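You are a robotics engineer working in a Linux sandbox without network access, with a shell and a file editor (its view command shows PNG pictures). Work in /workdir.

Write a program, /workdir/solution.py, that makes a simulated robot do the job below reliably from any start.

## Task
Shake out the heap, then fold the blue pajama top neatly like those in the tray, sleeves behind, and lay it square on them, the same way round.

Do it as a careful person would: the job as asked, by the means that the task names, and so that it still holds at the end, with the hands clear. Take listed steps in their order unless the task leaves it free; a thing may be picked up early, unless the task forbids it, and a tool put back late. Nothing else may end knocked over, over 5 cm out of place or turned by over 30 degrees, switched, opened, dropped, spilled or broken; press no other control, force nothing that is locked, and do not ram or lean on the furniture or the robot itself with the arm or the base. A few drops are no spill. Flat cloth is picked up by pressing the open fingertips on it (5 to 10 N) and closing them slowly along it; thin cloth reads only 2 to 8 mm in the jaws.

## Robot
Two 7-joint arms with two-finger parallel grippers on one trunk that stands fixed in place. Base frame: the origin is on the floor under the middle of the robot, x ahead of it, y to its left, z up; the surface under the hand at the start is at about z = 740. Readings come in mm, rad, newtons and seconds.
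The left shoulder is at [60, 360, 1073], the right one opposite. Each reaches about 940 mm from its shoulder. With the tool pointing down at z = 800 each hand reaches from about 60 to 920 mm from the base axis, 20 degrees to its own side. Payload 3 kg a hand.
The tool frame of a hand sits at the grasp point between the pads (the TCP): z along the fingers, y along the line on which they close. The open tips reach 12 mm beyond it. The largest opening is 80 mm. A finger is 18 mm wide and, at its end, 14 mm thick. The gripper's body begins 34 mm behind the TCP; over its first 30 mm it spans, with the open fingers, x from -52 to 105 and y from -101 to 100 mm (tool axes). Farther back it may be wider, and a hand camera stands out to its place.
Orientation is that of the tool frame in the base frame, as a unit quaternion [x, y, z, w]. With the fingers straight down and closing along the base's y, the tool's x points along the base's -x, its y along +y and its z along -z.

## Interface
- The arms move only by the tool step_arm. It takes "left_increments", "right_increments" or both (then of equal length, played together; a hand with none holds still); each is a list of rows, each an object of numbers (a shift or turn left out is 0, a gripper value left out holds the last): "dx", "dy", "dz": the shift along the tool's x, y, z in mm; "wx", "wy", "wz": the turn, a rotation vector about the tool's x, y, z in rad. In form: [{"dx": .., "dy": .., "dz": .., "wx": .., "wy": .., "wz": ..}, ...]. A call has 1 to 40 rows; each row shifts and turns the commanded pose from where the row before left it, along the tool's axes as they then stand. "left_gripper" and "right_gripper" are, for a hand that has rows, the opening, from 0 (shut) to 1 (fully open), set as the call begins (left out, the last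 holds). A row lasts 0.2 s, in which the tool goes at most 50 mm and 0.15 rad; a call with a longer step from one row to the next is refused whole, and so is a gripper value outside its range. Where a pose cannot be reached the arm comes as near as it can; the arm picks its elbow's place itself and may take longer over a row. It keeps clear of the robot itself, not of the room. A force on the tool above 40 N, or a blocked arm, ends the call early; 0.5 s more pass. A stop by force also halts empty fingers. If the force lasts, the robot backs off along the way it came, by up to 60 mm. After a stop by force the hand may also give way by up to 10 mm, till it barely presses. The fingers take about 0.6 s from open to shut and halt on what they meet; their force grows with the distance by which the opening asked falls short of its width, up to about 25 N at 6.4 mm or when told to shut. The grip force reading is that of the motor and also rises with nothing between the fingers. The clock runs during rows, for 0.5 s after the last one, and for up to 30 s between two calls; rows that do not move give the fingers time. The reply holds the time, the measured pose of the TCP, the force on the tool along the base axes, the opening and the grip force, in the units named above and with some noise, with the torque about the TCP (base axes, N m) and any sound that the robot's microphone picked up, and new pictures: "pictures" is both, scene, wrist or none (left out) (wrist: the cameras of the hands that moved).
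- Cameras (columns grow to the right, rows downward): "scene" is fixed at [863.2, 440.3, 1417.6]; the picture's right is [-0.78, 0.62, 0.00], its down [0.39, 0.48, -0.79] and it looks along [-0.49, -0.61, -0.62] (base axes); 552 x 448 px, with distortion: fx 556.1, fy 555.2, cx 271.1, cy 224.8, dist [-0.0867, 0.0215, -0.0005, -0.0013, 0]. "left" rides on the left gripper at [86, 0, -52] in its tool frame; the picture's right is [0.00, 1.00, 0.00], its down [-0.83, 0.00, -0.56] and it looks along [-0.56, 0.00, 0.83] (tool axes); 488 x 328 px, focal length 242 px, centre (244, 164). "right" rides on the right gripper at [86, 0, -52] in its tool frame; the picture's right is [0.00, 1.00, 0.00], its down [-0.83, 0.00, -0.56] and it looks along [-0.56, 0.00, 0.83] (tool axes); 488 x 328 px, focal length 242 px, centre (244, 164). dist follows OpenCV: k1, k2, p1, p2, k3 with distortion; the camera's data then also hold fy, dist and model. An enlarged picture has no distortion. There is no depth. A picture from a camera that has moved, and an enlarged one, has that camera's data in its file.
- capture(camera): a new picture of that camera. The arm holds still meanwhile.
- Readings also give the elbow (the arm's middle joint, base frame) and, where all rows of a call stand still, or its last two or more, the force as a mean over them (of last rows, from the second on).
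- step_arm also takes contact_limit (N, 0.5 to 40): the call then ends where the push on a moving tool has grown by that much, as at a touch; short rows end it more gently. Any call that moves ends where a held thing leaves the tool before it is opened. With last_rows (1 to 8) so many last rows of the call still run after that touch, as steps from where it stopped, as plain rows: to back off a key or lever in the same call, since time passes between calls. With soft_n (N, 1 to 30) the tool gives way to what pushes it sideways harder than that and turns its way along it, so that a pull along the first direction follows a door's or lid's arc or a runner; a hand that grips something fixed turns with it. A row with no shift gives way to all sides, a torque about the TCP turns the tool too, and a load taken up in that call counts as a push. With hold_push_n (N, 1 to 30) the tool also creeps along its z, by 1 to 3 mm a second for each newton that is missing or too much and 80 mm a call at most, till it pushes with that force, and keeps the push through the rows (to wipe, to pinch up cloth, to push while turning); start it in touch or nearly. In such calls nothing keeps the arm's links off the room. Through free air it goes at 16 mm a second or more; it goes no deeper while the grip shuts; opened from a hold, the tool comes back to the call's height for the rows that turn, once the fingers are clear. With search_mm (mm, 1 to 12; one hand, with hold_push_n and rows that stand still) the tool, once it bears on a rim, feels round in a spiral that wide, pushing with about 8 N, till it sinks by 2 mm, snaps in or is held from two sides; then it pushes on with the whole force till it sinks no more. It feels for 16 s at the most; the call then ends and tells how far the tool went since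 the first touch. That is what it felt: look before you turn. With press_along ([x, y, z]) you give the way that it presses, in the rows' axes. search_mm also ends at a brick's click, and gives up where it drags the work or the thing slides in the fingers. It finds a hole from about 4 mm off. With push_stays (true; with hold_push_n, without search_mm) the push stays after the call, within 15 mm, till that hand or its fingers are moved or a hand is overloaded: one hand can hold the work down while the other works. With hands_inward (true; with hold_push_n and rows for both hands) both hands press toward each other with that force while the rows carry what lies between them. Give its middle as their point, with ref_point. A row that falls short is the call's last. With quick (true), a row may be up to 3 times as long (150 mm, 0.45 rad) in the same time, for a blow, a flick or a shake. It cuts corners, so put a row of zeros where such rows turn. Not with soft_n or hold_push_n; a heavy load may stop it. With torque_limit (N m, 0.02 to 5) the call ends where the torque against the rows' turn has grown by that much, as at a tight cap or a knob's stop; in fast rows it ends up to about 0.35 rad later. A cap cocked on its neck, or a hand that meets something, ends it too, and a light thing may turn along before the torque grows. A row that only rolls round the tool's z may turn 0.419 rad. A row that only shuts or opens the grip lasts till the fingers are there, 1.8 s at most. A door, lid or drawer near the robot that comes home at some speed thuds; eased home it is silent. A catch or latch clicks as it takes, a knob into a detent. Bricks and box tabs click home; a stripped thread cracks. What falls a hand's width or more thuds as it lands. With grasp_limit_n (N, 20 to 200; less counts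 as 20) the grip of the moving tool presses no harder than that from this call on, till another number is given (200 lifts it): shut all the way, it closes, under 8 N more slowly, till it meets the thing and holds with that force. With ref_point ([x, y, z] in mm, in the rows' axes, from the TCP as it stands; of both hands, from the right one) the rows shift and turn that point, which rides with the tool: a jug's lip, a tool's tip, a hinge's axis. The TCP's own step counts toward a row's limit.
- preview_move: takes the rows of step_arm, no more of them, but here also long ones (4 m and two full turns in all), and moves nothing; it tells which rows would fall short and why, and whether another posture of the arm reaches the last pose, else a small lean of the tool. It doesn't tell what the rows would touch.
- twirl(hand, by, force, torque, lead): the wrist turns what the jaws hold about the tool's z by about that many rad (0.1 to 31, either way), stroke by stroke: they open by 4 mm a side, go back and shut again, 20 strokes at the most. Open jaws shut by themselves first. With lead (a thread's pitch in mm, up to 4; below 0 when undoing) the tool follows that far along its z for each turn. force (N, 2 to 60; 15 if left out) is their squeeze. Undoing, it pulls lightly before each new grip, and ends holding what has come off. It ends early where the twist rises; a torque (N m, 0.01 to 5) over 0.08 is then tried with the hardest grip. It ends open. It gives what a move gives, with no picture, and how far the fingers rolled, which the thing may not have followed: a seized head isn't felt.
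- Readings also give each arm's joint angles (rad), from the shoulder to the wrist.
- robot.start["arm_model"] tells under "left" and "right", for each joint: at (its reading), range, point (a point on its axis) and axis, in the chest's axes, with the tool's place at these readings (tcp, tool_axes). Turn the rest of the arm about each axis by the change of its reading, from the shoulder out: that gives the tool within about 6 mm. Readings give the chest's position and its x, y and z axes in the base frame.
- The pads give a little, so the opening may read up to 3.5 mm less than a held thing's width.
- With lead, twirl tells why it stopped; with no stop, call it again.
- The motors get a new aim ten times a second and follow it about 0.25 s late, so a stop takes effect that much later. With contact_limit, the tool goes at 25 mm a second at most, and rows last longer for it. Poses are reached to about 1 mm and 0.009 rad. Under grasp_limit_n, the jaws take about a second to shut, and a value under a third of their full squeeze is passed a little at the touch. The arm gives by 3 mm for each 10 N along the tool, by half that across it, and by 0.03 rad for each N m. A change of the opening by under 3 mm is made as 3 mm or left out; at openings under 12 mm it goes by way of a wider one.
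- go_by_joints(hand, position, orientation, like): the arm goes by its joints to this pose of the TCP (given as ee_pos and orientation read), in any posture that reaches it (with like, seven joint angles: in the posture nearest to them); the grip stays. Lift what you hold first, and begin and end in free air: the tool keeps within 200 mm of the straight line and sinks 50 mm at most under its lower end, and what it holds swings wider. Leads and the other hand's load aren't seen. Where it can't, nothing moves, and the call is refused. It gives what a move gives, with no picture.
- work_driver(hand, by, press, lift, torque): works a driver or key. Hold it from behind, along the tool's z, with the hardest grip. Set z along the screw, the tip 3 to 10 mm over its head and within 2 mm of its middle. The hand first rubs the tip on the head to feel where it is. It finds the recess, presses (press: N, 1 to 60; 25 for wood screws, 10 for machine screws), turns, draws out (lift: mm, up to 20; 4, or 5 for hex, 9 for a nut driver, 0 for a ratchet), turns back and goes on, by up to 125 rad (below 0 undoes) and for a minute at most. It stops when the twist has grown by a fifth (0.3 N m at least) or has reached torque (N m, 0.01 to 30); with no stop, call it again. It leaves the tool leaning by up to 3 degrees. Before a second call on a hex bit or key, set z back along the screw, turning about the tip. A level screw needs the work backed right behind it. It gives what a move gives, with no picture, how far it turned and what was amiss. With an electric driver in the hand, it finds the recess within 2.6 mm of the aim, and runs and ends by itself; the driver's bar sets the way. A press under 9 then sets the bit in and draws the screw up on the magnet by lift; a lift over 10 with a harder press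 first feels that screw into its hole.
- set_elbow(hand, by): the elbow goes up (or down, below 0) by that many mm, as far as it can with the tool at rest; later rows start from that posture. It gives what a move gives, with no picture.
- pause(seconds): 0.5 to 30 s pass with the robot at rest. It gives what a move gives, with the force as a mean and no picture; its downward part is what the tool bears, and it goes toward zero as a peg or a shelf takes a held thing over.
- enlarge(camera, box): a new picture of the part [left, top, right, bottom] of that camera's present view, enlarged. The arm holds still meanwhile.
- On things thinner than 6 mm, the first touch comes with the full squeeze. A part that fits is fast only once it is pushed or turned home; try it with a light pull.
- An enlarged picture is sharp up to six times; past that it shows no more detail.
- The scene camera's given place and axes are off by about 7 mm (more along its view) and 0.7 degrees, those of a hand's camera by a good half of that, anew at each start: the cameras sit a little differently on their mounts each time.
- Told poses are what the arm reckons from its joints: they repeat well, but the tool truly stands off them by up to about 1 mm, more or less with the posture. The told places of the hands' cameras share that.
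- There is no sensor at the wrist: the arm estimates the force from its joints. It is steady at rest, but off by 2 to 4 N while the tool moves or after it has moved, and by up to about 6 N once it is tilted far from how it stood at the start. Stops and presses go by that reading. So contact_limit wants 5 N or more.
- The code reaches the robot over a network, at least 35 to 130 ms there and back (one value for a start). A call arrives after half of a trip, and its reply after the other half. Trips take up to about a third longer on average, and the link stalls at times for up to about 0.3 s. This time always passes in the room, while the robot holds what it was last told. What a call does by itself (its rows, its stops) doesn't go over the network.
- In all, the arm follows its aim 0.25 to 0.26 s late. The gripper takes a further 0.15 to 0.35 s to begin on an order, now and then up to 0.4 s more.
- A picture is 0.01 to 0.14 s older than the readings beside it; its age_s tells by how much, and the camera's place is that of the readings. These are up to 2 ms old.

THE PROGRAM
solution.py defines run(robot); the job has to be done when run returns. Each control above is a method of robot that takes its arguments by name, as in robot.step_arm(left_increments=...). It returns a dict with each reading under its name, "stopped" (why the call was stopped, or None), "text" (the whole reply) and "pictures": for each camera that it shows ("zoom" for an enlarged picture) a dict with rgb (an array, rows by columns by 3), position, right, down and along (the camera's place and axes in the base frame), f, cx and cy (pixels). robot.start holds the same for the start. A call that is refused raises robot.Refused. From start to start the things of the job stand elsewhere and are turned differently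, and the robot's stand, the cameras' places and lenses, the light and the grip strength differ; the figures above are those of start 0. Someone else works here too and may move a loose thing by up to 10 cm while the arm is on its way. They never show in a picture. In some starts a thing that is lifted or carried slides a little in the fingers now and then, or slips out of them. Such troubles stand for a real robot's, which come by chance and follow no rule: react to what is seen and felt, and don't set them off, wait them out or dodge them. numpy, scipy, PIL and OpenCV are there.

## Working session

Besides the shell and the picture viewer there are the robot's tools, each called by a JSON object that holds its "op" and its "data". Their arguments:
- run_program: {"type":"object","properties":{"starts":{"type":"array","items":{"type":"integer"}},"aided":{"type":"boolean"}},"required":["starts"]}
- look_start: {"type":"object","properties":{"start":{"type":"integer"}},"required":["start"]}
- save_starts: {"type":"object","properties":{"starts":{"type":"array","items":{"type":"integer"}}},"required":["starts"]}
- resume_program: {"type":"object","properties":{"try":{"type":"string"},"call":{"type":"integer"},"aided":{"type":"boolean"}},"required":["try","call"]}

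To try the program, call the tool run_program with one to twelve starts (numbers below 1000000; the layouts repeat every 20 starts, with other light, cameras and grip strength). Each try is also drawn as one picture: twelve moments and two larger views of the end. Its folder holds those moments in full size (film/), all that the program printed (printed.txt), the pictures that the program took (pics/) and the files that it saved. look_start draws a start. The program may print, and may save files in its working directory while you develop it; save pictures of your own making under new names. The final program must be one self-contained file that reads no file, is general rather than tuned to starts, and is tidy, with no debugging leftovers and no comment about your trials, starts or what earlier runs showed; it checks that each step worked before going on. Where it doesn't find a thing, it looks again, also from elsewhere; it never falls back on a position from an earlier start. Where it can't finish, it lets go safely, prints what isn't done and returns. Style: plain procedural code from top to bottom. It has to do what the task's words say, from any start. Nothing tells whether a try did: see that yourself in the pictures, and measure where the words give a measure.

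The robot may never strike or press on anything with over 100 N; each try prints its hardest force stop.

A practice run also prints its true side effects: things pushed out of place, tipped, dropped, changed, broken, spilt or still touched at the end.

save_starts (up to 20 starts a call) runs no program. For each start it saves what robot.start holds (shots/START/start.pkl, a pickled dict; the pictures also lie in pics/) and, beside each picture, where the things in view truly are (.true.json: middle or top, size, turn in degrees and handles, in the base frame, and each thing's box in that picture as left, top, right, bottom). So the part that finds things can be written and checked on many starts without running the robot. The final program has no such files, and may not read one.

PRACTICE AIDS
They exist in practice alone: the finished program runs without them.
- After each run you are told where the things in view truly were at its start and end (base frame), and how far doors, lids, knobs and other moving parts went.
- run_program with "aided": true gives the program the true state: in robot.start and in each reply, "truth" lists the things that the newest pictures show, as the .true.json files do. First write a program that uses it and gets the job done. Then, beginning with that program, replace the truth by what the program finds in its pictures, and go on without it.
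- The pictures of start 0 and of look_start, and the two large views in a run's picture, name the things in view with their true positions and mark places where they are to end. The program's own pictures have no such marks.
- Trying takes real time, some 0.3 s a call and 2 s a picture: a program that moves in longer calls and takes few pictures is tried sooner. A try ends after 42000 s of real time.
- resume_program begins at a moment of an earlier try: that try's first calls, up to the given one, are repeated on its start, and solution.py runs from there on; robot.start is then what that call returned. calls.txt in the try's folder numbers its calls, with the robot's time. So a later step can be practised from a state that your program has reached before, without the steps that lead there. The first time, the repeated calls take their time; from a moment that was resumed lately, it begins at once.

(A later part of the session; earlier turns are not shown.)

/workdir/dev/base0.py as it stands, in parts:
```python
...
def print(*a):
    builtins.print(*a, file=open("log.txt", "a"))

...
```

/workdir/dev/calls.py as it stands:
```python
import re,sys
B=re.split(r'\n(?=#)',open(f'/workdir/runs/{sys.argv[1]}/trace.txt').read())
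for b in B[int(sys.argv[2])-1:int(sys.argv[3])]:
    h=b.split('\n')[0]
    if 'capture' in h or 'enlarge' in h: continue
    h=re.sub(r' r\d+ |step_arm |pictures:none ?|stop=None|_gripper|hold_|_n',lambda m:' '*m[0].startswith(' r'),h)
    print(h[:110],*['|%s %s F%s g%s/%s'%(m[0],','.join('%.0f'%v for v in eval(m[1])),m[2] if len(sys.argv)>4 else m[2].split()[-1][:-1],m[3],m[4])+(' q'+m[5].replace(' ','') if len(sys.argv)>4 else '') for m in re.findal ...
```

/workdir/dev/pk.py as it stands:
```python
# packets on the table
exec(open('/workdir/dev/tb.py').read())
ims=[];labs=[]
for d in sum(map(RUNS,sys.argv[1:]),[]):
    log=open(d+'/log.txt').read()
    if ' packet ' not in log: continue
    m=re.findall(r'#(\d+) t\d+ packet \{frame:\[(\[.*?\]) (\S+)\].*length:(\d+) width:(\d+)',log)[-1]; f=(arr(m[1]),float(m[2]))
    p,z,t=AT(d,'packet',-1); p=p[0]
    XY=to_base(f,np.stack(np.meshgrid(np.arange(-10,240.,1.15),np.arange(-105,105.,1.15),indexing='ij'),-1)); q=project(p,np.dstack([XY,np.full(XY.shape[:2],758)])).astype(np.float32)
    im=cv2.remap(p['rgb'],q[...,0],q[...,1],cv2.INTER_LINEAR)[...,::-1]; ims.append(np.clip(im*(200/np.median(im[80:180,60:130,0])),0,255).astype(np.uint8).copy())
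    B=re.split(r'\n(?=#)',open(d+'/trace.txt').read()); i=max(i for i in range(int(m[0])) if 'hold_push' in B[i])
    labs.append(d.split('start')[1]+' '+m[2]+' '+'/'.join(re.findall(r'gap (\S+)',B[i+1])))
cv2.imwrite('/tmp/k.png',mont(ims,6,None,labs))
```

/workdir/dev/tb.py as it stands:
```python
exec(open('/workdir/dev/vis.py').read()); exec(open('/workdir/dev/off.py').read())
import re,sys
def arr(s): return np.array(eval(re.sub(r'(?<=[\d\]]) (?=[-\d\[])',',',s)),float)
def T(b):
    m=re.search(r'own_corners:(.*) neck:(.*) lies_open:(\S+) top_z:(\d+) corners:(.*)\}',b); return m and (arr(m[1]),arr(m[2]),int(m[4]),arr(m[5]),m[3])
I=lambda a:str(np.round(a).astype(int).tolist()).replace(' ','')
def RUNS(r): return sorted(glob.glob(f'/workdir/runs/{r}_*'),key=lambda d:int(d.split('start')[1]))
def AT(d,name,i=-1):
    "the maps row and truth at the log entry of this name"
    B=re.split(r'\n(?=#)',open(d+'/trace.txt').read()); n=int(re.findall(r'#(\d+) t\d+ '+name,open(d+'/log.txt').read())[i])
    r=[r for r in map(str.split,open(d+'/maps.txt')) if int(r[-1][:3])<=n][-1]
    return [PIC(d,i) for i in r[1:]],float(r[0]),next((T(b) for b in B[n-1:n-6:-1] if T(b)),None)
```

```bash
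cd /workdir; cat src/c_see.py src/d_look.py
```

```text
# ---------------------------------------------------------------- seeing

def project(picture, points):
    ray = np.asarray(points, float) - picture["position"]
    depth = np.maximum(ray @ picture["along"], 1.0)
    return np.stack([picture["cx"] + picture["f"] * (ray @ picture["right"]) / depth,
                     picture["cy"] + picture["f"] * (ray @ picture["down"]) / depth], -1)


def top_view(picture, z):
    """A hand camera's picture drawn on the map at height z, and where on the map it has a free view."""
    pixels = project(picture, np.dstack([MAP_XY, np.full(MAP_XY.shape[:2], z)])).astype(np.float32)
    column, row = pixels[..., 0], pixels[..., 1]
    rows, columns = picture["rgb"].shape[:2]
    seen = (column > 1) & (column < columns - 2) & (row > 1) & (row < rows - 2)
    seen &= (row - picture["cy"]) / picture["f"] < 0.25  # the fingers fill the picture's foot
    rgb = cv2.remap(cv2.GaussianBlur(picture["rgb"], (0, 0), 0.7), column, row, cv2.INTER_LINEAR)
    return rgb.astype(np.float32), seen


def is_blue(rgb):
    return (rgb[..., 2] > 1.13 * rgb[..., 0] + 2) & (rgb[..., 1] > 1.04 * rgb[..., 0])


def red_patch(picture, z):
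    """The largest red patch of a picture on the map, and whether it is wholly in view."""
    rgb, seen = top_view(picture, z)
    tint = rgb / np.median(picture["rgb"][:220].reshape(-1, 3), axis=0)
    patch = largest_patch((tint[..., 0] > 1.4 * tint[..., 1]) & (tint[..., 2] > 0.8 * tint[..., 1])
                          & (tint[..., 0] > 0.42) & seen)
    return patch, bool(seen[ndimage.binary_dilation(patch, iterations=2)].all())


def largest_patch(mask):
    labels, count = ndimage.label(ndimage.binary_opening(mask))
    if count == 0:
        return np.zeros_like(mask)
    return ndimage.binary_fill_holes(labels == 1 + np.argmax(np.bincount(labels.ravel())[1:]))


def area(mask):
    return float(mask.sum()) * CELL ** 2


def border(mask):
    """The outline of a patch on the map, as points in order."""
    contours, _ = cv2.findContours(mask.astype(np.uint8), cv2.RETR_EXTERNAL, cv2.CHAIN_APPROX_NONE)
    cells = max(contours, key=len)[:, 0]
    return MAP_XY[cells[:, 1], cells[:, 0]]


def sample(image, xy):
    cells = (np.asarray(xy, float).reshape(-1, 2) - MAP_XY[0, 0]) / CELL
    return ndimage.map_coordinates(np.asarray(image, np.float32), cells.T, order=1, mode="nearest")


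def map_cloth(pictures, z):
    """The blue top on the map, with the yellow chest print that it encloses; None if the pictures don't show it."""
    covered = np.ones(MAP_XY.shape[:2], bool)
    in_view = np.zeros_like(covered)
    yellow = np.zeros_like(covered)
    for picture in pictures:
        rgb, seen = top_view(picture, z)
        covered &= is_blue(rgb) | ~seen
        yellow |= (rgb[..., 1] > 1.25 * rgb[..., 2]) & seen
        in_view |= seen
    mask = largest_patch(ndimage.binary_closing(covered & in_view, iterations=2))
    if area(mask) < 4000:
        return None
    depth = ndimage.distance_transform_edt(mask) - ndimage.distance_transform_edt(~mask)
    return {"mask": mask, "depth": (depth * CELL).astype(np.float32), "border": border(mask),
            "middle": MAP_XY[mask].mean(0), "z": z, "print": yellow & mask,
            "whole": bool(in_view[ndimage.binary_dilation(mask, iterations=3)].all())}


def fit_cut(cloth):
    """The frame in which the top's cut agrees best with the cloth's outline."""
    half = np.vstack([along_line(part) for part in OUTLINE.values()])
    points = np.vstack([half, half[::-1] * [1, -1]])
    step, reach = 3 * CELL, 48
    near_edge = np.exp(-0.5 * (cloth["depth"][::3, ::3] / 8) ** 2)
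    near_edge = np.pad(near_edge, reach).astype(np.float32)
    inside = np.pad(cloth["mask"][::3, ::3], reach).astype(np.float32)
    centre = np.array([LENGTH / 2, 0])
    best = (-1.0, None)
    for angle in range(0, 360, 3):
        cells = np.round(to_base((0, angle), points - centre) / step).astype(np.int32) + reach
        line = np.zeros((2 * reach + 1,) * 2, np.float32)
        np.add.at(line, (cells[:, 0], cells[:, 1]), 1 / len(cells))
        shape = cv2.fillPoly(np.zeros_like(line), [cells[:, ::-1].copy()], 1 / float(inside.sum()))
        score = cv2.matchTemplate(near_edge, line, cv2.TM_CCORR) + cv2.matchTemplate(inside, shape, cv2.TM_CCORR)
        if score.max() > best[0]:
            i, j = np.unravel_index(score.argmax(), score.shape)
            best = (score.max(), (MAP_XY[3 * i, 3 * j], angle))
    middle, angle = best[1]
    return settle(cloth, (to_base((middle, angle), -centre), angle), points)


def settle(cloth, frame, points, scale=8.0):
    """Shift and turn a frame a little so that these (u, v) come to lie on the cloth's edge."""
    centre = points.mean(0)

    def misses(p):
        return sample(cloth["depth"], to_base((p[:2], p[2]), points - centre)).astype(float)

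    def slopes(p):
        return np.stack([misses(p + nudge) - misses(p - nudge) for nudge in 0.5 * np.eye(3)], -1)

    fit = optimize.least_squares(misses, np.r_[to_base(frame, centre), frame[1]], slopes, loss="arctan", f_scale=scale).x
    return to_base((fit[:2], fit[2]), -centre), wrap(fit[2])


def refit(cloth, frame, side):
    """The top's frame when only this side of it still lies spread."""
    points = np.vstack([along_line(OUTLINE[part]) * [1, half] for part in ("yoke", "side", "hem") for half in (1, -1)])
    points = points[points[:, 1] * side > -60]
    return settle(cloth, settle(cloth, frame, points, 30.0), points)


def agreement(cloth, frame, part, within, sides=(1, -1)):
    """The share of a part of the cut's outline that the cloth's edge follows."""
    points = np.vstack([along_line(OUTLINE[part]) * [1, side] for side in sides])
    return float(np.mean(np.abs(sample(cloth["depth"], to_base(frame, points))) < within))


def sleeve_share(cloth, frame, side):
    """How much of a spread sleeve's area lies outside the body on this side."""
    u, v = to_frame(frame, MAP_XY[cloth["mask"]]).T
    return area((side * v > HALF_WIDTH + 8) & (u < 230)) / 6000


def face_up(cloth):
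    return area(cloth["print"]) > 1200


def mismatch(cloth, picture, spot):
    """The share of the cloth around a spot on which a new picture and the map disagree."""
    rgb, seen = top_view(picture, cloth["z"])
    seen &= np.linalg.norm(MAP_XY - spot, axis=-1) < 60
    blue = is_blue(rgb) | cloth["print"]
    return area((blue ^ cloth["mask"]) & seen) / max(area((blue | cloth["mask"]) & seen), 1)


def outside(packet, points):
    """How far the points lie outside a folded garment's rectangle."""
    uv = to_frame((packet["middle"], packet["frame"][1]), points)
    return (np.abs(uv) - [packet["length"] / 2, packet["width"] / 2]).max(-1)


def pile_strays(picture):
    """Whether a picture shows part of the pile away from where it was measured."""
    patch, _ = red_patch(picture, SCENE["pile"]["top"] - 10)
    note("stray", area(patch), area(patch & (outside(SCENE["pile"], MAP_XY) > 15)))
    return area(patch & (np.abs(outside(SCENE["pile"], MAP_XY) - 80) < 65)) > 1200


def map_pile(pictures):
    """The top garment of the pile, from two views: its frame, length, width and height; or None."""
    rays = []
    for picture in pictures:
        patch, whole = red_patch(picture, TABLE_Z)
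        if area(patch) < 20000 or not whole:
            return None
        foot = MAP_XY[patch].mean(0)
        rays.append((foot, (picture["position"][:2] - foot) / (picture["position"][2] - TABLE_Z)))
    slant = rays[0][1] - rays[1][1]
    z = TABLE_Z + float(np.clip((rays[1][0] - rays[0][0]) @ slant / (slant @ slant), 10, 150))
    patch, _ = red_patch(pictures[-1], z)
    middle, _, angle = cv2.minAreaRect(border(patch).astype(np.float32))
    frames = [(np.array(middle), angle + turn) for turn in (0, 90, 180, 270)]
    pile = measure_packet(patch, max(frames, key=lambda frame: neck_depth(patch, frame))[1])
    pile["top"] = z + 10  # the red patch includes the garment's flanks
    return pile


def neck_depth(mask, frame):
    """How far the middle of the patch's low-u end lies behind the two collar tips."""
    u, v = to_frame(frame, MAP_XY[mask]).T
    return u[np.abs(v) < 15].min() - max(u[v > 25].min(), u[v < -25].min())


def measure_packet(mask, angle):
    """The rectangle of a folded garment whose u runs roughly along angle, and what sticks out of it."""
    points = MAP_XY[mask]
    frame = (points.mean(0), angle)
    for _ in range(3):
        u, v = to_frame(frame, points).T
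        at = np.linspace(u.min() + 0.22 * np.ptp(u), u.max() - 0.1 * np.ptp(u), 21)
        edges = np.array([[v[np.abs(u - a) < 2].min(), v[np.abs(u - a) < 2].max()] for a in at])
        slope = np.median((edges[10:] - edges[:-10]).mean(1)) / (at[10] - at[0])
        frame = (frame[0], frame[1] + np.degrees(np.arctan(slope)))
    low, high = np.median(edges, axis=0)
    frame = (to_base(frame, [u.min(), (low + high) / 2]), wrap(frame[1]))
    u, v = to_frame(frame, points).T
    ends = [u[np.abs(v - a) < 2].max() for a in np.linspace(-0.4, 0.4, 17) * (high - low)]
    length = float(np.median(ends))
    return {"frame": frame, "middle": to_base(frame, [length / 2, 0]), "length": length, "width": float(high - low),
            "excess": float(max(np.abs(v).max() - (high - low) / 2, u.max() - length)),
            "fill": area(mask) / (length * (high - low))}


def table_edge(picture, start, direction):
    """The first straight edge that runs across the table, going from start in this direction."""
    rgb, seen = top_view(picture, TABLE_Z)
    uv = np.stack(np.meshgrid(np.arange(0, 440, 2), np.arange(-150, 150, 2), indexing="ij"), -1)
    points = to_base((start, direction), uv)
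    shade = np.stack([np.log(sample(rgb[..., i], points) + 10).reshape(uv.shape[:2]) for i in range(3)], -1)
    change = np.percentile(np.abs(shade[4:] - shade[:-4]).max(-1), 35, axis=1)
    ends = (change > 0.13) | (sample(seen, points).reshape(uv.shape[:2])[4:].mean(1) < 0.7)
    return to_base((start, direction), [2 * np.argmax(np.r_[ends, True]) + 4, 0])



# ---------------------------------------------------------------- looking

def close_up(robot, hand, picture, points):
    """An enlarged picture of the part of a hand camera's view that holds these points."""
    pixels = project(picture, points)
    rows, columns = picture["rgb"].shape[:2]
    low = np.clip(pixels.min(0) - 12, 0, [columns - 60, rows - 60])
    high = np.clip(pixels.max(0) + 12, low + 60, [columns, rows])
    return robot.enlarge(camera=hand, box=[int(value) for value in (*low, *high)])["pictures"]["zoom"]


def ground(spots):
    """The height of what the cloth lies on at these spots: the pile or the table."""
    return np.where(outside(SCENE["pile"], spots) < 35, SCENE["pile"]["top"], TABLE_Z)


def look_at_cloth(robot, near, thickness=4):
    """Map the top with both hand cameras from above, from other places too if it isn't wholly in view."""
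    others = [(560, 0), (560, 200), (560, -200)]
    cloth = None
    for _ in range(4):
        x, y = np.clip(near, [430, -130], [560, 130])
        poses = {hand: np.array([x, y + 165 * SIDE[hand], 1170, -90 * SIDE[hand], 0,
                                 np.clip((near[1] - y) / 9, -20, 20) + 8 * SIDE[hand]]) for hand in HANDS}
        move(robot, poses, grip=80)
        pictures = {hand: robot.capture(camera=hand)["pictures"][hand] for hand in HANDS}
        cloth = map_cloth([pictures[hand] for hand in HANDS], TABLE_Z + thickness)
        if cloth and cloth["whole"]:
            z = ground(cloth["middle"]) + thickness
            edge = np.c_[cloth["border"], np.full(len(cloth["border"]), z)]
            cloth = map_cloth([close_up(robot, hand, pictures[hand], edge) for hand in HANDS], z) or cloth
            break
        near = cloth["middle"] if cloth else others.pop() if others else near
    if cloth is None:
        raise RuntimeError("the blue top is nowhere to be seen")
    return cloth


def picture_over(robot, point, z):
    """A hand camera's picture from above a point, with the other hand out of the way."""
    hand = "left" if point[1] > 0 else "right"
    x = np.clip(point[0] + 60, 400, 620)
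    move(robot, {**parked(), hand: np.array([x, point[1], z, 0, (point[0] + 60 - x) / 7 - 26, 0])}, grip=80)
    return robot.capture(camera=hand)["pictures"][hand]


def look_at_pile(robot, near=None):
    """Find the pile and measure it from two places."""
    searches = [(440, -360), (640, -360), (440, 300), (640, 300)]
    while True:
        if near is not None:
            pictures = [picture_over(robot, near + [0, np.sign(near[1]) * dy], 1050) for dy in (-140, 20)]
            pile = map_pile(pictures)
            if pile and pile["fill"] > 0.85:
                return {**pile, "picture": pictures[-1]}
        if not searches:
            raise RuntimeError("the pile in the tray is nowhere to be seen")
        patch, _ = red_patch(picture_over(robot, searches.pop(0), 1170), TABLE_Z + 40)
        near = MAP_XY[patch].mean(0) if area(patch) > 8000 else None


def look_at_stack(robot):
    """The top on the pile, seen from over two corners: its map, its measures and how far its edges are off the pile's."""
    pile = SCENE["pile"]
    frame, size = (pile["middle"], pile["frame"][1]), np.array([pile["length"], pile["width"]])
    pictures = [picture_over(robot, to_base(frame, 0.3 * size * sign), 1080) for sign in (1, -1)]
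    cloth = map_cloth(pictures, pile["top"] + 5)
    if cloth is None:
        raise RuntimeError("the top is not on the pile")
    packet = measure_packet(cloth["mask"], frame[1])
    uv = to_frame(frame, cloth["border"])
    note("final", packet, area(cloth["print"]), "off", np.r_[-uv.min(0), uv.max(0)] - np.r_[size, size] / 2 - 6)
    return cloth, packet, float(np.abs(np.r_[-uv.min(0), uv.max(0)] - np.r_[size, size] / 2 - 6).max())


def survey(robot):
    """Find the pile, the table's near edge and how far to each side the arms have room."""
    pile = look_at_pile(robot)
    tray_side, free_side = HANDS if pile["middle"][1] > 0 else HANDS[::-1]
    beside = pile["middle"] + [0, 190 * SIDE[tray_side]]
    limit = np.clip(table_edge(pile["picture"], beside, 90 * SIDE[tray_side])[1], beside[1] - 90, beside[1] + 90)
    start = np.array([500.0, 250 * SIDE[free_side]])
    picture = picture_over(robot, [440, 280 * SIDE[free_side]], 1170)
    SCENE.update({"pile": pile, "edge": table_edge(picture, start, 180)[0], tray_side: limit,
                  free_side: table_edge(picture, start, 90 * SIDE[free_side])[1]})
    note("scene", SCENE)
```

```bash
cd /workdir/runs; python3 ../dev/calls.py 018_start15 196 202 v | cut -c1-600; echo ------; python3 ../dev/calls.py 018_start15 258 263 v| cut -c1-600; echo -----; python3 ../dev/calls.py 018_start11 186 191 v| cut -c1-600; cat ../dev/P.py ../dev/v11.py ../dev/build.py
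```

```text
#198 t326.6 18 {left:0.62 right:0.62}  |l 319,305,855 F[-1.50 -2.10 2.10] g49.7/0.0 q[-0.3,-0.0,0.4,2.8,0.4,1.0,0.2] |r 314,-43,874 F[0.80 0.50 1.30] g49.7/0.0 q[0.8,-0.0,0.1,2.7,-0.1,0.5,-0.8]
#201 t328.8 5 {} stop=stopped in row 5 (left hand): the force on the tool passed its limit at 53 N (the readin |l 280,283,758 F[-1.30 -0.30 11] g49.7/0.1 q[-0.3,0.3,0.4,2.8,0.4,0.7,0.2] |r 314,-45,760 F[-0.90 0.70 5] g49.7/0.0 q[0.9,0.4,-0.0,2.6,-0.1,0.2,-0.7] stops so far: 1, the hardest at 53 N stopped in row 5 (left hand): the force on the tool passed its limit at 53 N (the readings
#202 t329.6 1 {left:0.62 right:0.62}  |l 280,283,758 F[-0.50 -0.80 6] g49.7/0.0 q[-0.3,0.3,0.4,2.8,0.4,0.7,0.2] |r 313,-45,760 F[0.30 1.10 4] g49.7/0.1 q[0.9,0.4,-0.0,2.6,-0.1,0.2,-0.7] stops so far: 1, the hardest at 53 N
------
#259 t416.9 9 {left:0.62 right:0.62}  |l 355,359,870 F[-1.50 -0.10 -0.20] g49.7/0.0 q[-0.1,-0.2,0.1,2.9,0.2,0.7,-2.8] |r 613,156,874 F[0.50 -0.10 1.10] g49.7/0.1 q[0.7,0.9,0.0,1.2,-0.1,1.0,-1.8] stops so far: 1, the hardest at 53 N
#262 t419.2 5 {} stop=stopped in row 5 (left hand): the force on the tool passed its limit at 54 N (the readin |l 340,349,764 F[-1.70 -1.70 6] g49.7/0.0 q[-0.1,0.2,0.1,2.9,0.4,0.3,-3.0] |r 614,156,759 F[-1.00 0 0.40] g49.7/0.0 q[0.7,1.1,0.0,1.2,-0.1,0.9,-1.8] stops so far: 2, the hardest at 54 N stopped in row 5 (left hand): the force on the tool passed its limit at 54 N (the readings
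#263 t420.7 1 {left:0.62 right:0.62}  |l 340,349,764 F[-1.10 -0.90 8] g49.3/0.1 q[-0.1,0.2,0.1,2.9,0.4,0.3,-3.0] |r 614,156,758 F[1.40 -0.40 1.00] g49.7/0.1 q[0.7,1.1,0.0,1.2,-0.1,0.9,-1.8] stops so far: 2, the hardest at 54 N
-----
#187 t291.3 9 {left:0.62 right:0.62}  |l 652,59,873 F[-0.80 1.00 0.30] g50.0/0.1 q[0.2,0.6,0.4,1.7,-0.3,0.8,-1.9] |r 335,-144,874 F[1.30 -2.70 -1.00] g50.0/0.0 q[0.3,-0.2,0.4,2.8,0.1,0.5,-0.0]
#190 t293.2 5 {} stop=stopped in row 5 (right hand): the force on the tool passed its limit at 43 N (the readi |l 652,59,766 F[0.70 1.50 -0.40] g50.0/0.1 q[0.2,0.8,0.3,1.7,-0.4,0.7,-1.9] |r 331,-146,765 F[0.40 -2.60 0.10] g50.0/0.0 q[0.4,0.3,0.2,2.8,-0.4,0.2,0.4] stops so far: 1, the hardest at 43 N stopped in row 5 (right hand): the force on the tool passed its limit at 43 N (the reading
#191 t294.7 1 {left:0.62 right:0.62}  |l 652,59,766 F[0.30 1.80 -0.40] g50.0/0.0 q[0.2,0.8,0.3,1.7,-0.4,0.7,-1.9] |r 331,-146,765 F[0.10 -1.80 0.50] g49.7/0.0 q[0.4,0.3,0.2,2.8,-0.4,0.2,0.4] stops so far: 1, the hardest at 43 N
BASE = dict(half=-1, taper=18, tv=24, pull=6, sin=14, op=32, stilt=0, hin=9, hv=20, hop=44, htilt=0, len=6, cst=0, hst=30, sink=4, tin=5, top=48, ptilt=0, end=20, stroke=20, sg=1.6, sr=0.4, redo=[], rounds=9, tries=3)
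import inspect
_carry = carry
def carry(robot, waypoints, step):
    "fault = (caller, nth call by it, share of the waypoints, hands that lose the cloth)"
    f = P.get("fault"); who = inspect.stack()[1].function
    if f and who == f[0]:
        P["n"] = P.get("n", 0) + 1
        if P["n"] == f[1]:
            i = max(1, int(len(waypoints) * f[2])); move(robot, *waypoints[:i], step=step, grip=0)
            note("FAULT", f); hold_still(robot, f[3], 1, grip=20); hold_still(robot, f[3], 1, grip=0)
            waypoints = waypoints[i - 1:]
    _carry(robot, waypoints, step)
def variant(k):
    L, R = ("left",), ("right",)
    f = {0: ("shake_out_heap", 1, 0.7, L), 2: ("shake_out_heap", 2, 1, R), 3: ("spread_by", 1, 0.7, R), 5: ("spread_by", 2, 1, L), 6: ("spread_by", 1, 0.7, HANDS),
         9: ("turn_over", 1, 0.4, L), 11: ("turn_over", 2, 0.4, R), 14: ("turn_over", 3, 0.4, L), 15: ("lay_on_pile", 2, 1, R), 19: None, 13: None, 17: ("lay_on_pile", 1, 0.5, L)}[k]
    return dict(BASE, fault=f, redo=[True] if f is None else [], tag=str(f and f[0][:5]) + str(f and f[1]), tries=3, **(dict(sin=9, op=42) if k in (0, 3, 6, 14, 19, 17) else {}))
import glob,sys,re
s="".join(open(f).read() for f in sorted(glob.glob('/workdir/src/[a-y]_*.py')))
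if sys.argv[1]=='final':
    s="".join(l for l in s.splitlines(True) if not re.match(r'\s*note\(',l) and '# DEV' not in l)
else:
    cams=re.search(r'CAMS = (.*)',open('/workdir/dev/base0.py').read()).group(1)
    s+=open('/workdir/dev/hook.py').read().replace('__CAMS__',cams)+open('/workdir/dev/P.py').read()+open('/workdir/dev/endshots.py').read()+open(sys.argv[1]).read()
open('/workdir/solution.py','w').write(s); compile(s,'solution.py','exec')
```

```bash
cd /workdir/runs; grep -n -B6 MISHAP 018_start15/log.txt | cut -c1-400 | head -60; echo; grep -n -B4 MISHAP 018_start11/log.txt | cut -c1-400; cat ../dev/hook.py | head -80; ls 018_start15
```

```text
12-#79 t129 strip {frame:[[416 305] -54] middle:[545 128] length:437 width:165 excess:15 fill:0.99}
13-#79 t129 plan 2.93 [0 10] [[721 -5 753 -140 -13 -11] [615 -79 753 32 15 10]]
14-#96 t158 packet {frame:[[428 289] -56] middle:[488 202] length:212 width:173 excess:8 fill:0.97}
15-#105 t168 plan 2.11 [0 24] [[602 157 753 -143 -15 -11] [492 79 753 45 13 13]]
16-#105 t168 carry -5 {left:[602 157 753 -143 -15 -11] right:[492 79 753 45 13 13]} {left:[659 -267 1034 -109 20 -29] right:[616 -400 1036 79 2.72 15]} {left:[454 -190 826 -109 -4 -16] right:[408 -321 826 79 -4 17]}
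17-#113 t183 FAULT [lay_on_pile 2 1 [right]]
18:#116 t186 MISHAP the cloth slipped out of the fingers
19-#139 t222 state [[348 580] -58] 33132 108 0.62 0.43 0 0 2 3
20-#157 t253 state [[732 63] 95] 21900 0 0 0.09 0.30 1 0 0
21-#174 t285 state [[547 612] -104] 42932 0 0.96 0.39 0 2 0 0
22-#174 t285 plan 0.57 [2 6] [[340 327 754 -1.71 -14 0.39] [592 178 754 6 -1.71 -0.13]]
23-#197 t321 state [[448 361] -90] 36816 0 0.15 0.50 0.22 2 1 0
24-#197 t321 plan 0.60 [0 3] [[280 284 751 32 -32 -20] [313 -45 754 99 0.36 -2.37]]
25:#201 t329 MISHAP stopped in row 5 (left hand): the force on the tool passed its limit at 53 N (the readings are from after the stop); the commanded pose is now the measured one
26-#224 t352 state [[450 367] -90] 38340 0 0.19 0.50 0.20 0 2 3
27-#241 t380 state [[359 -79] 73] 45184 4224 0.87 0.46 0 1 0 0
28-#258 t413 state [[474 124] 56] 46416 0 0 0 0.70 2 0 0
29-#258 t413 plan 1.19 [2 2] [[338 349 753 -150 -14 -8] [614 157 754 148 1.47 -0.93]]
30:#262 t419 MISHAP stopped in row 5 (left hand): the force on the tool passed its limit at 54 N (the readings are from after the stop); the commanded pose is now the measured one

9-#48 t76 plan 0.16 [0 3] [[316 56 754 -51 -0.74 0.89] [531 -116 754 129 -1.49 1.82]]
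10-#62 t97 half [[369 281] -51] 95
11-#62 t97 plan 1.25 [0 4] [[617 288 754 -51 2.26 -2.82] [730 50 753 138 12 -11]]
12-#69 t106 FAULT [turn_over 2 0.40 [right]]
13:#72 t111 MISHAP the cloth slipped out of the fingers
--
21-#152 t231 state [[295 103] -24] 100000 0 0.52 0.53 0.24 0 2 1
22-#169 t258 state [[602 -111] 126] 47172 0 0 0 0.64 1 0 0
23-#186 t287 state [[710 40] -134] 41680 0 0.06 0.50 0.40 2 0 0
24-#186 t287 plan 0.61 [0 28] [[652 59 754 -149 -0.00 -0.00] [330 -146 754 33 -4 -2.52]]
25:#190 t293 MISHAP stopped in row 5 (right hand): the force on the tool passed its limit at 43 N (the readings are from after the stop); the commanded pose is now the measured one
--
41-#341 t523 spread [[372 292] -51] [[412 -131] [407 136]]
42-#358 t557 state [[311 222] -39] 122952 2744 0.88 0.50 0.80 2 2 2
43-#358 t557 plan 0.46 [0 4] [[505 304 754 -40 -2.41 2.00] [705 66 754 149 6 -4]]
44-#358 t557 spread [[516 292] -84] [[97 187] [405 131]]
45:#370 t587 MISHAP the top would not lie flat


# ---- development wrapper
import pickle, time, traceback
CAMS = __CAMS__
_T0 = time.time(); _N = [0]
def _f(a):
    if isinstance(a, dict): return "{" + " ".join(f"{k}:{_f(v)}" for k, v in a.items() if k not in ("mask", "depth", "border", "print", "cloth", "picture")) + "}"
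    if isinstance(a, (list, tuple, np.ndarray)): return "[" + " ".join(_f(v) for v in a) + "]"
    if isinstance(a, (float, np.floating)): return ("%.2f" if abs(a) < 3 else "%.0f") % a if a else "0"
    return str(a)
def note(*a):
    open("log.txt", "a").write("#%d t%.0f " % (_N[0], NOW.get("clock", 0)) + " ".join(_f(x) for x in a) + "\n")
print = lambda *a: note("PRINT", *a)
class _Spy:
    def __init__(s, r): s.r = r; s.start = r.start; s.Refused = r.Refused
    def __getattr__(s, n):
        def call(**kw):
            out = getattr(s.r, n)(**kw); _N[0] += 1
            rows = max([len(v) for k, v in kw.items() if k.endswith("increments")] + [0])
            t = "#%d t%.1f r%.0f %s %d %s stop=%s\n" % (_N[0], out.get("clock", -1), time.time() - _T0, n, rows, _f({k: v for k, v in kw.items() if not k.endswith("increments")}), out["stopped"])
            if "left_ee_pos" in out and n not in ("capture", "enlarge"):
                for h in HANDS: t += "    %s %s F%s gap %s %s q%s el%s\n" % (h[0], out[h + "_ee_pos"], _f(out[h + "_contact_force"]), out[h + "_finger_gap"], out[h + "_grip_force"], np.round(out[h + "_joint angles"], 1).tolist(), _f(out[h + "_elbow"]))
                t += "".join("    ! " + l + "\n" for l in out["text"].split("\n") if not l.startswith(("left_", "right_", "clock", "chest", "left joints", "right joints")))
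            for b in out.get("truth") or []:
                if b["name"].startswith("blue"): t += "    T " + _f({k: b[k] for k in ("own_corners", "neck", "lies_open", "top_z", "corners")}) + "\n"
            open("trace.txt", "a").write(t)
            for c, p in (out.get("pictures") or {}).items():
                p["id"] = "%03d%s" % (_N[0], c[0])
                cv2.imwrite("p%s.png" % p["id"], p["rgb"][..., ::-1]); pickle.dump({k: v for k, v in p.items() if k != "rgb"}, open("p%s.pkl" % p["id"], "wb"))
            return out
        return call
_mc = map_cloth
def map_cloth(pictures, z):
    c = _mc(pictures, z)
    open("maps.txt", "a").write("%s %s\n" % (z, " ".join(p["id"] for p in pictures)))
    return c
_run = run
P = {}
def run(robot):
    NOW.update(robot.start)
    k = -1
    if "scene" in (robot.start.get("pictures") or {}):
        k = min(CAMS, key=lambda i: np.linalg.norm(robot.start["pictures"]["scene"]["position"] - CAMS[i]))
    P.update(variant(k)); note("variant", k, P)
    try: (globals().get("dev_run") or _run)(_Spy(robot))
    except Exception: note("EXC", traceback.format_exc()[-700:])
    note("real", time.time() - _T0)
calls.txt
film.png
log.txt
maps.txt
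p002r.pkl
p002r.png
p004r.pkl
p004r.png
p006r.pkl
p006r.png
p008l.pkl
p008l.png
p010l.pkl
p010l.png
p011r.pkl
p011r.png
p012z.pkl
p012z.png
p013z.pkl
p013z.png
p015l.pkl
p015l.png
p016r.pkl
p016r.png
p030l.pkl
p030l.png
p031r.pkl
p031r.png
p032z.pkl
p032z.png
p033z.pkl
p033z.png
p035l.pkl
p035l.png
p036r.pkl
p036r.png
p047l.pkl
p047l.png
p048r.pkl
p048r.png
p049z.pkl
p049z.png
p050z.pkl
p050z.png
p052l.pkl
p052l.png
p053r.pkl
p053r.png
p061l.pkl
p061l.png
p062r.pkl
p062r.png
p063z.pkl
p063z.png
p064z.pkl
p064z.png
p066l.pkl
p066l.png
p067r.pkl
p067r.png
p076l.pkl
p076l.png
p077r.pkl
p077r.png
p078z.pkl
p078z.png
p079z.pkl
p079z.png
p081l.pkl
p081l.png
p082r.pkl
p082r.png
p093l.pkl
p093l.png
p094r.pkl
p094r.png
p095z.pkl
p095z.png
p096z.pkl
p096z.png
p098r.pkl
p098r.png
p100r.pkl
p100r.png
p102l.pkl
p102l.png
p103r.pkl
p103r.png
p104z.pkl
p104z.png
p105z.pkl
p105z.png
p107l.pkl
p107l.png
p108r.pkl
p108r.png
p127l.pkl
p127l.png
p128r.pkl
p128r.png
p129z.pkl
p129z.png
p130z.pkl
p130z.png
p132r.pkl
p132r.png
p134r.pkl
p134r.png
p136l.pkl
p136l.png
p137r.pkl
p137r.png
p138z.pkl
p138z.png
p139z.pkl
p139z.png
p142l.pkl
p142l.png
p154l.pkl
p154l.png
p155r.pkl
p155r.png
p156z.pkl
p156z.png
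p157z.pkl
p157z.png
p160l.pkl
p160l.png
p171l.pkl
p171l.png
p172r.pkl
p172r.png
p173z.pkl
p173z.png
p174z.pkl
p174z.png
p176l.pkl
p176l.png
p177r.pkl
p177r.png
p194l.pkl
p194l.png
p195r.pkl
p195r.png
p196z.pkl
p196z.png
p197z.pkl
p197z.png
p199l.pkl
p199l.png
p200r.pkl
p200r.png
p206l.pkl
p206l.png
p207r.pkl
p207r.png
p209l.pkl
p209l.png
p210r.pkl
p210r.png
p211z.pkl
p211z.png
p212z.pkl
p212z.png
p214r.pkl
p214r.png
p216r.pkl
p216r.png
p218l.pkl
p218l.png
p219r.pkl
p219r.png
p221l.pkl
p221l.png
p222r.pkl
p222r.png
p223z.pkl
p223z.png
p224z.pkl
p224z.png
p227l.pkl
p227l.png
p238l.pkl
p238l.png
p239r.pkl
p239r.png
p240z.pkl
p240z.png
p241z.pkl
p241z.png
p244l.pkl
p244l.png
p255l.pkl
p255l.png
p256r.pkl
p256r.png
p257z.pkl
p257z.png
p258z.pkl
p258z.png
p260l.pkl
p260l.png
p261r.pkl
p261r.png
printed.txt
solution.py
trace.txt
```

```bash
cd /workdir/runs; python3 - <<'E'
import cv2,numpy as np
fs=["018_start15/p199l.png","018_start15/p194l.png","018_start15/p260l.png","018_start15/p255l.png","018_start11/p189r.png","018_start11/p184r.png"]
ims=[cv2.imread(f) for f in fs]
print([i is None for i in ims])
ims=[i for i in ims if i is not None]
cv2.imwrite("/tmp/m.png",np.vstack([np.hstack(ims[i:i+2]) for i in range(0,6,2)]))
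E
```

```text
[False, False, False, False, False, False]
```

View /tmp/m.png

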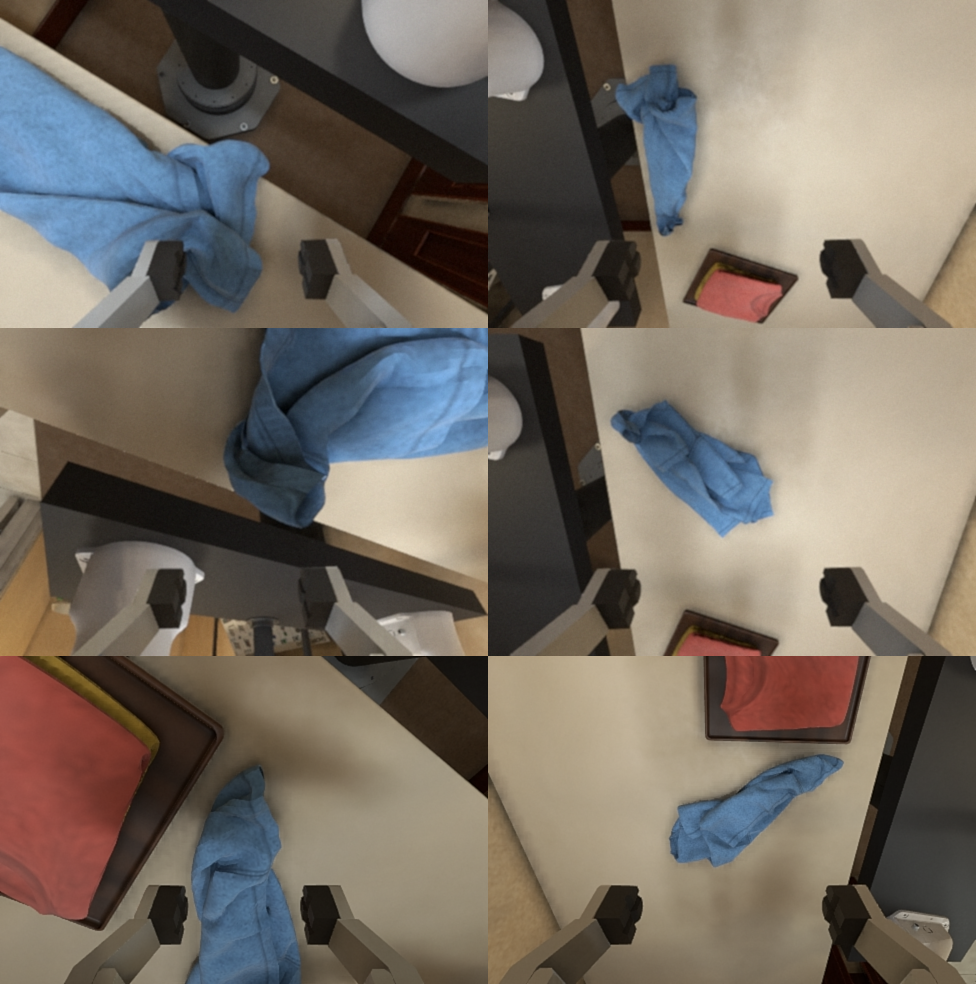

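```bash
cd /workdir/runs; python3 ../dev/top.py 018; python3 ../dev/pk.py 018; for d in 018_start*; do echo $d; grep -E "strip|packet|final|slide" $d/log.txt | cut -c1-200 | sed 's/frame:\[\[[^]]*\] //' | tail -7; done
```

```text
0 shake1 235x187 e13 [-4,16,13,2] >[15,16,0] 239x191 e10 [4,16,8,7] 
2 shake2 235x186 e7 [2,7,11,10] >[8,-3,0] 239x184 e10 [9,6,7,8] 
3 sprea1 242x182 e4 [7,2,11,2] >[6,0,0] 246x181 e6 [11,4,9,2] 
5 sprea2 236x188 e9 [6,10,4,9] >[7,1,0] 235x189 e9 [7,10,3,9] 
6 sprea1 239x171 e5 [8,-8,10,14] >[18,-22,0] 245x168 e6 [17,-3,4,-4] >[7,1,0] 244x168 e5 [17,-3,4,-5] >[7,1,0] 240x167 e7 [15,-4,2,-4] 
9 turn_1 233x193 e7 [-8,11,14,8] >[19,2,0] 243x191 e9 [9,10,9,9] 
11 none
13 NoneNone 234x173 e9 [0,4,10,-2] >[10,7,0] 236x170 e9 [8,-1,7,2] 237x188 e12 [1,13,9,10] >[9,5,0] 241x183 e14 [9,9,6,13] 
14 turn_3 245x180 e7 [14,-9,10,16] >[16,-19,0] 247x184 e5 [18,2,5,4] >[7,-2,0] 241x184 e5 [16,1,2,4] >[7,-3,0] 243x184 e6 [18,1,1,5] 
15 none
17 lay_o1 228x190 e6 [-11,19,14,-8] >[23,20,0] 238x193 e6 [3,11,10,7] miss
19 NoneNone 216x183 e7 [-16,13,11,-2] >[28,11,0] 222x177 e10 [6,3,-7,6] 235x173 e10 [-1,11,15,-8] >[19,20,0] 242x170 e8 [4,3,12,-7] 
018_start0
#111 t159 strip {-52] middle:[499 102] length:434 width:169 excess:10 fill:0.98}
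#127 t184 packet {-50] middle:[441 170] length:215 width:176 excess:9 fill:0.96}
#159 t238 final {-148] middle:[388 -371] length:235 width:187 excess:13 fill:0.96} 3652 off [-4 16 13 1.75]
#162 t240 slide [428 -346] [15 16 0 0]
#170 t251 final {-151] middle:[394 -373] length:239 width:191 excess:10 fill:0.95} 3380 off [4 16 8 7]
018_start11
018_start13
#127 t191 slide [494 -391] [10 7 0 0]
#135 t201 final {-176] middle:[453 -396] length:236 width:170 excess:9 fill:0.98} 3500 off [8 -1.06 7 1.90]
#281 t412 strip {-65] middle:[541 101] length:438 width:165 excess:10 fill:0.95}
#297 t436 packet {-65] middle:[501 183] length:220 width:173 excess:2.55 fill:0.95}
#328 t483 final {-173] middle:[449 -397] length:237 width:188 excess:12 fill:0.96} 3180 off [1.31 13 9 10]
#331 t485 slide [497 -391] [9 5 0 0]
#339 t495 final {-174] middle:[455 -399] length:241 width:183 excess:14 fill:0.98} 3208 off [9 9 6 13]
018_start14
#295 t485 final {152] middle:[405 -442] length:245 width:180 excess:7 fill:0.95} 3752 off [14 -9 10 16]
#298 t487 slide [451 -467] [16 -19 0 0]
#306 t497 final {156] middle:[413 -439] length:247 width:184 excess:5 fill:0.94} 3700 off [18 2.29 5 4]
#309 t498 slide [461 -461] [7 -2.40 0 0]
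#317 t509 final {155] middle:[413 -439] length:241 width:184 excess:5 fill:0.95} 3716 off [16 1.45 2.24 4]
#320 t511 slide [459 -460] [7 -2.59 0 0]
#328 t521 final {156] middle:[415 -440] length:243 width:184 excess:6 fill:0.94} 3636 off [18 1.45 1.40 5]
018_start15
#79 t129 strip {-54] middle:[545 128] length:437 width:165 excess:15 fill:0.99}
#96 t158 packet {-56] middle:[488 202] length:212 width:173 excess:8 fill:0.97}
018_start17
#82 t128 strip {-69] middle:[555 166] length:433 width:166 excess:15 fill:0.98}
#100 t153 packet {-76] middle:[523 262] length:209 width:173 excess:11 fill:0.97}
#466 t757 strip {-88] middle:[530 116] length:434 width:170 excess:21 fill:1.00}
#482 t784 packet {-83] middle:[526 220] length:205 width:187 excess:10 fill:0.97}
#512 t832 final {-180] middle:[450 -237] length:228 width:190 excess:6 fill:0.95} 3036 off [-11 19 14 -8]
#515 t833 slide [494 -237] [23 20 0 0]
#523 t843 final {177] middle:[461 -245] length:238 width:193 excess:6 fill:0.95} 2936 off [3 11 10 7]
018_start19
#124 t204 slide [505 -183] [28 11 0 0]
#132 t215 final {-175] middle:[489 -192] length:222 width:177 excess:10 fill:0.98} 3412 off [6 2.64 -7 6]
#268 t427 strip {-63] middle:[537 216] length:433 width:154 excess:13 fill:0.98}
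#285 t453 packet {-62] middle:[488 303] length:206 width:168 excess:6 fill:0.95}
#313 t504 final {-170] middle:[471 -183] length:235 width:173 excess:10 fill:0.94} 3316 off [-0.91 11 15 -8]
#316 t506 slide [518 -175] [19 20 0 0]
#324 t517 final {-171] middle:[479 -189] length:242 width:170 excess:8 fill:0.95} 3756 off [4 3 12 -7]
018_start2
#113 t192 strip {-60] middle:[538 94] length:441 width:171 excess:13 fill:0.96}
#130 t216 packet {-60] middle:[493 180] length:209 width:181 excess:5 fill:0.97}
#160 t262 final {-173] middle:[458 -348] length:235 width:186 excess:7 fill:0.95} 3756 off [2.07 7 11 10]
#163 t263 slide [506 -342] [8 -3 0 0]
#171 t273 final {-172] middle:[464 -344] length:239 width:184 excess:10 fill:0.96} 3700 off [9 6 7 8]
018_start3
#148 t237 strip {-56] middle:[514 72] length:436 width:173 excess:5 fill:0.95}
#166 t268 packet {-54] middle:[461 144] length:219 width:176 excess:5 fill:0.95}
#198 t322 final {180] middle:[433 -449] length:242 width:182 excess:4 fill:0.96} 3808 off [7 1.94 11 1.70]
#201 t323 slide [484 -449] [6 -0.46 0 0]
#209 t334 final {-179] middle:[436 -448] length:246 width:181 excess:6 fill:0.96} 3676 off [11 4 9 1.89]
018_start5
#404 t685 strip {-53] middle:[492 79] length:441 width:167 excess:3 fill:0.94}
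#420 t716 packet {-52] middle:[434 152] length:218 width:170 excess:4 fill:0.94}
#450 t764 final {-155] middle:[478 -358] length:236 width:188 excess:9 fill:0.97} 3592 off [6 10 4 9]
#453 t766 slide [522 -338] [7 0.95 0 0]
#461 t776 final {-156] middle:[480 -358] length:235 width:189 excess:9 fill:0.96} 3480 off [7 10 2.77 9]
018_start6
#147 t237 final {172] middle:[477 -331] length:239 width:171 excess:5 fill:0.97} 3796 off [8 -8 10 14]
#150 t239 slide [527 -338] [18 -22 0 0]
#158 t251 final {178] middle:[488 -322] length:245 width:168 excess:6 fill:0.98} 3848 off [17 -3 4 -4]
#161 t253 slide [540 -324] [7 1.28 0 0]
#169 t262 final {178] middle:[488 -323] length:244 width:168 excess:5 fill:0.98} 3904 off [17 -3 4 -5]
#172 t263 slide [540 -324] [7 1.11 0 0]
#180 t272 final {177] middle:[488 -323] length:240 width:167 excess:7 fill:1.00} 3948 off [15 -4 2.47 -4]
018_start9
#216 t352 strip {-53] middle:[492 74] length:438 width:170 excess:16 fill:0.97}
#232 t379 packet {-56] middle:[440 158] length:208 width:183 excess:5 fill:0.95}
#265 t430 final {168] middle:[440 -347] length:233 width:193 excess:7 fill:0.94} 3268 off [-8 11 14 8]
#268 t432 slide [485 -357] [19 2.47 0 0]
#276 t443 final {168] middle:[451 -351] length:243 width:191 excess:9 fill:0.96} 3236 off [9 10 9 9]
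```

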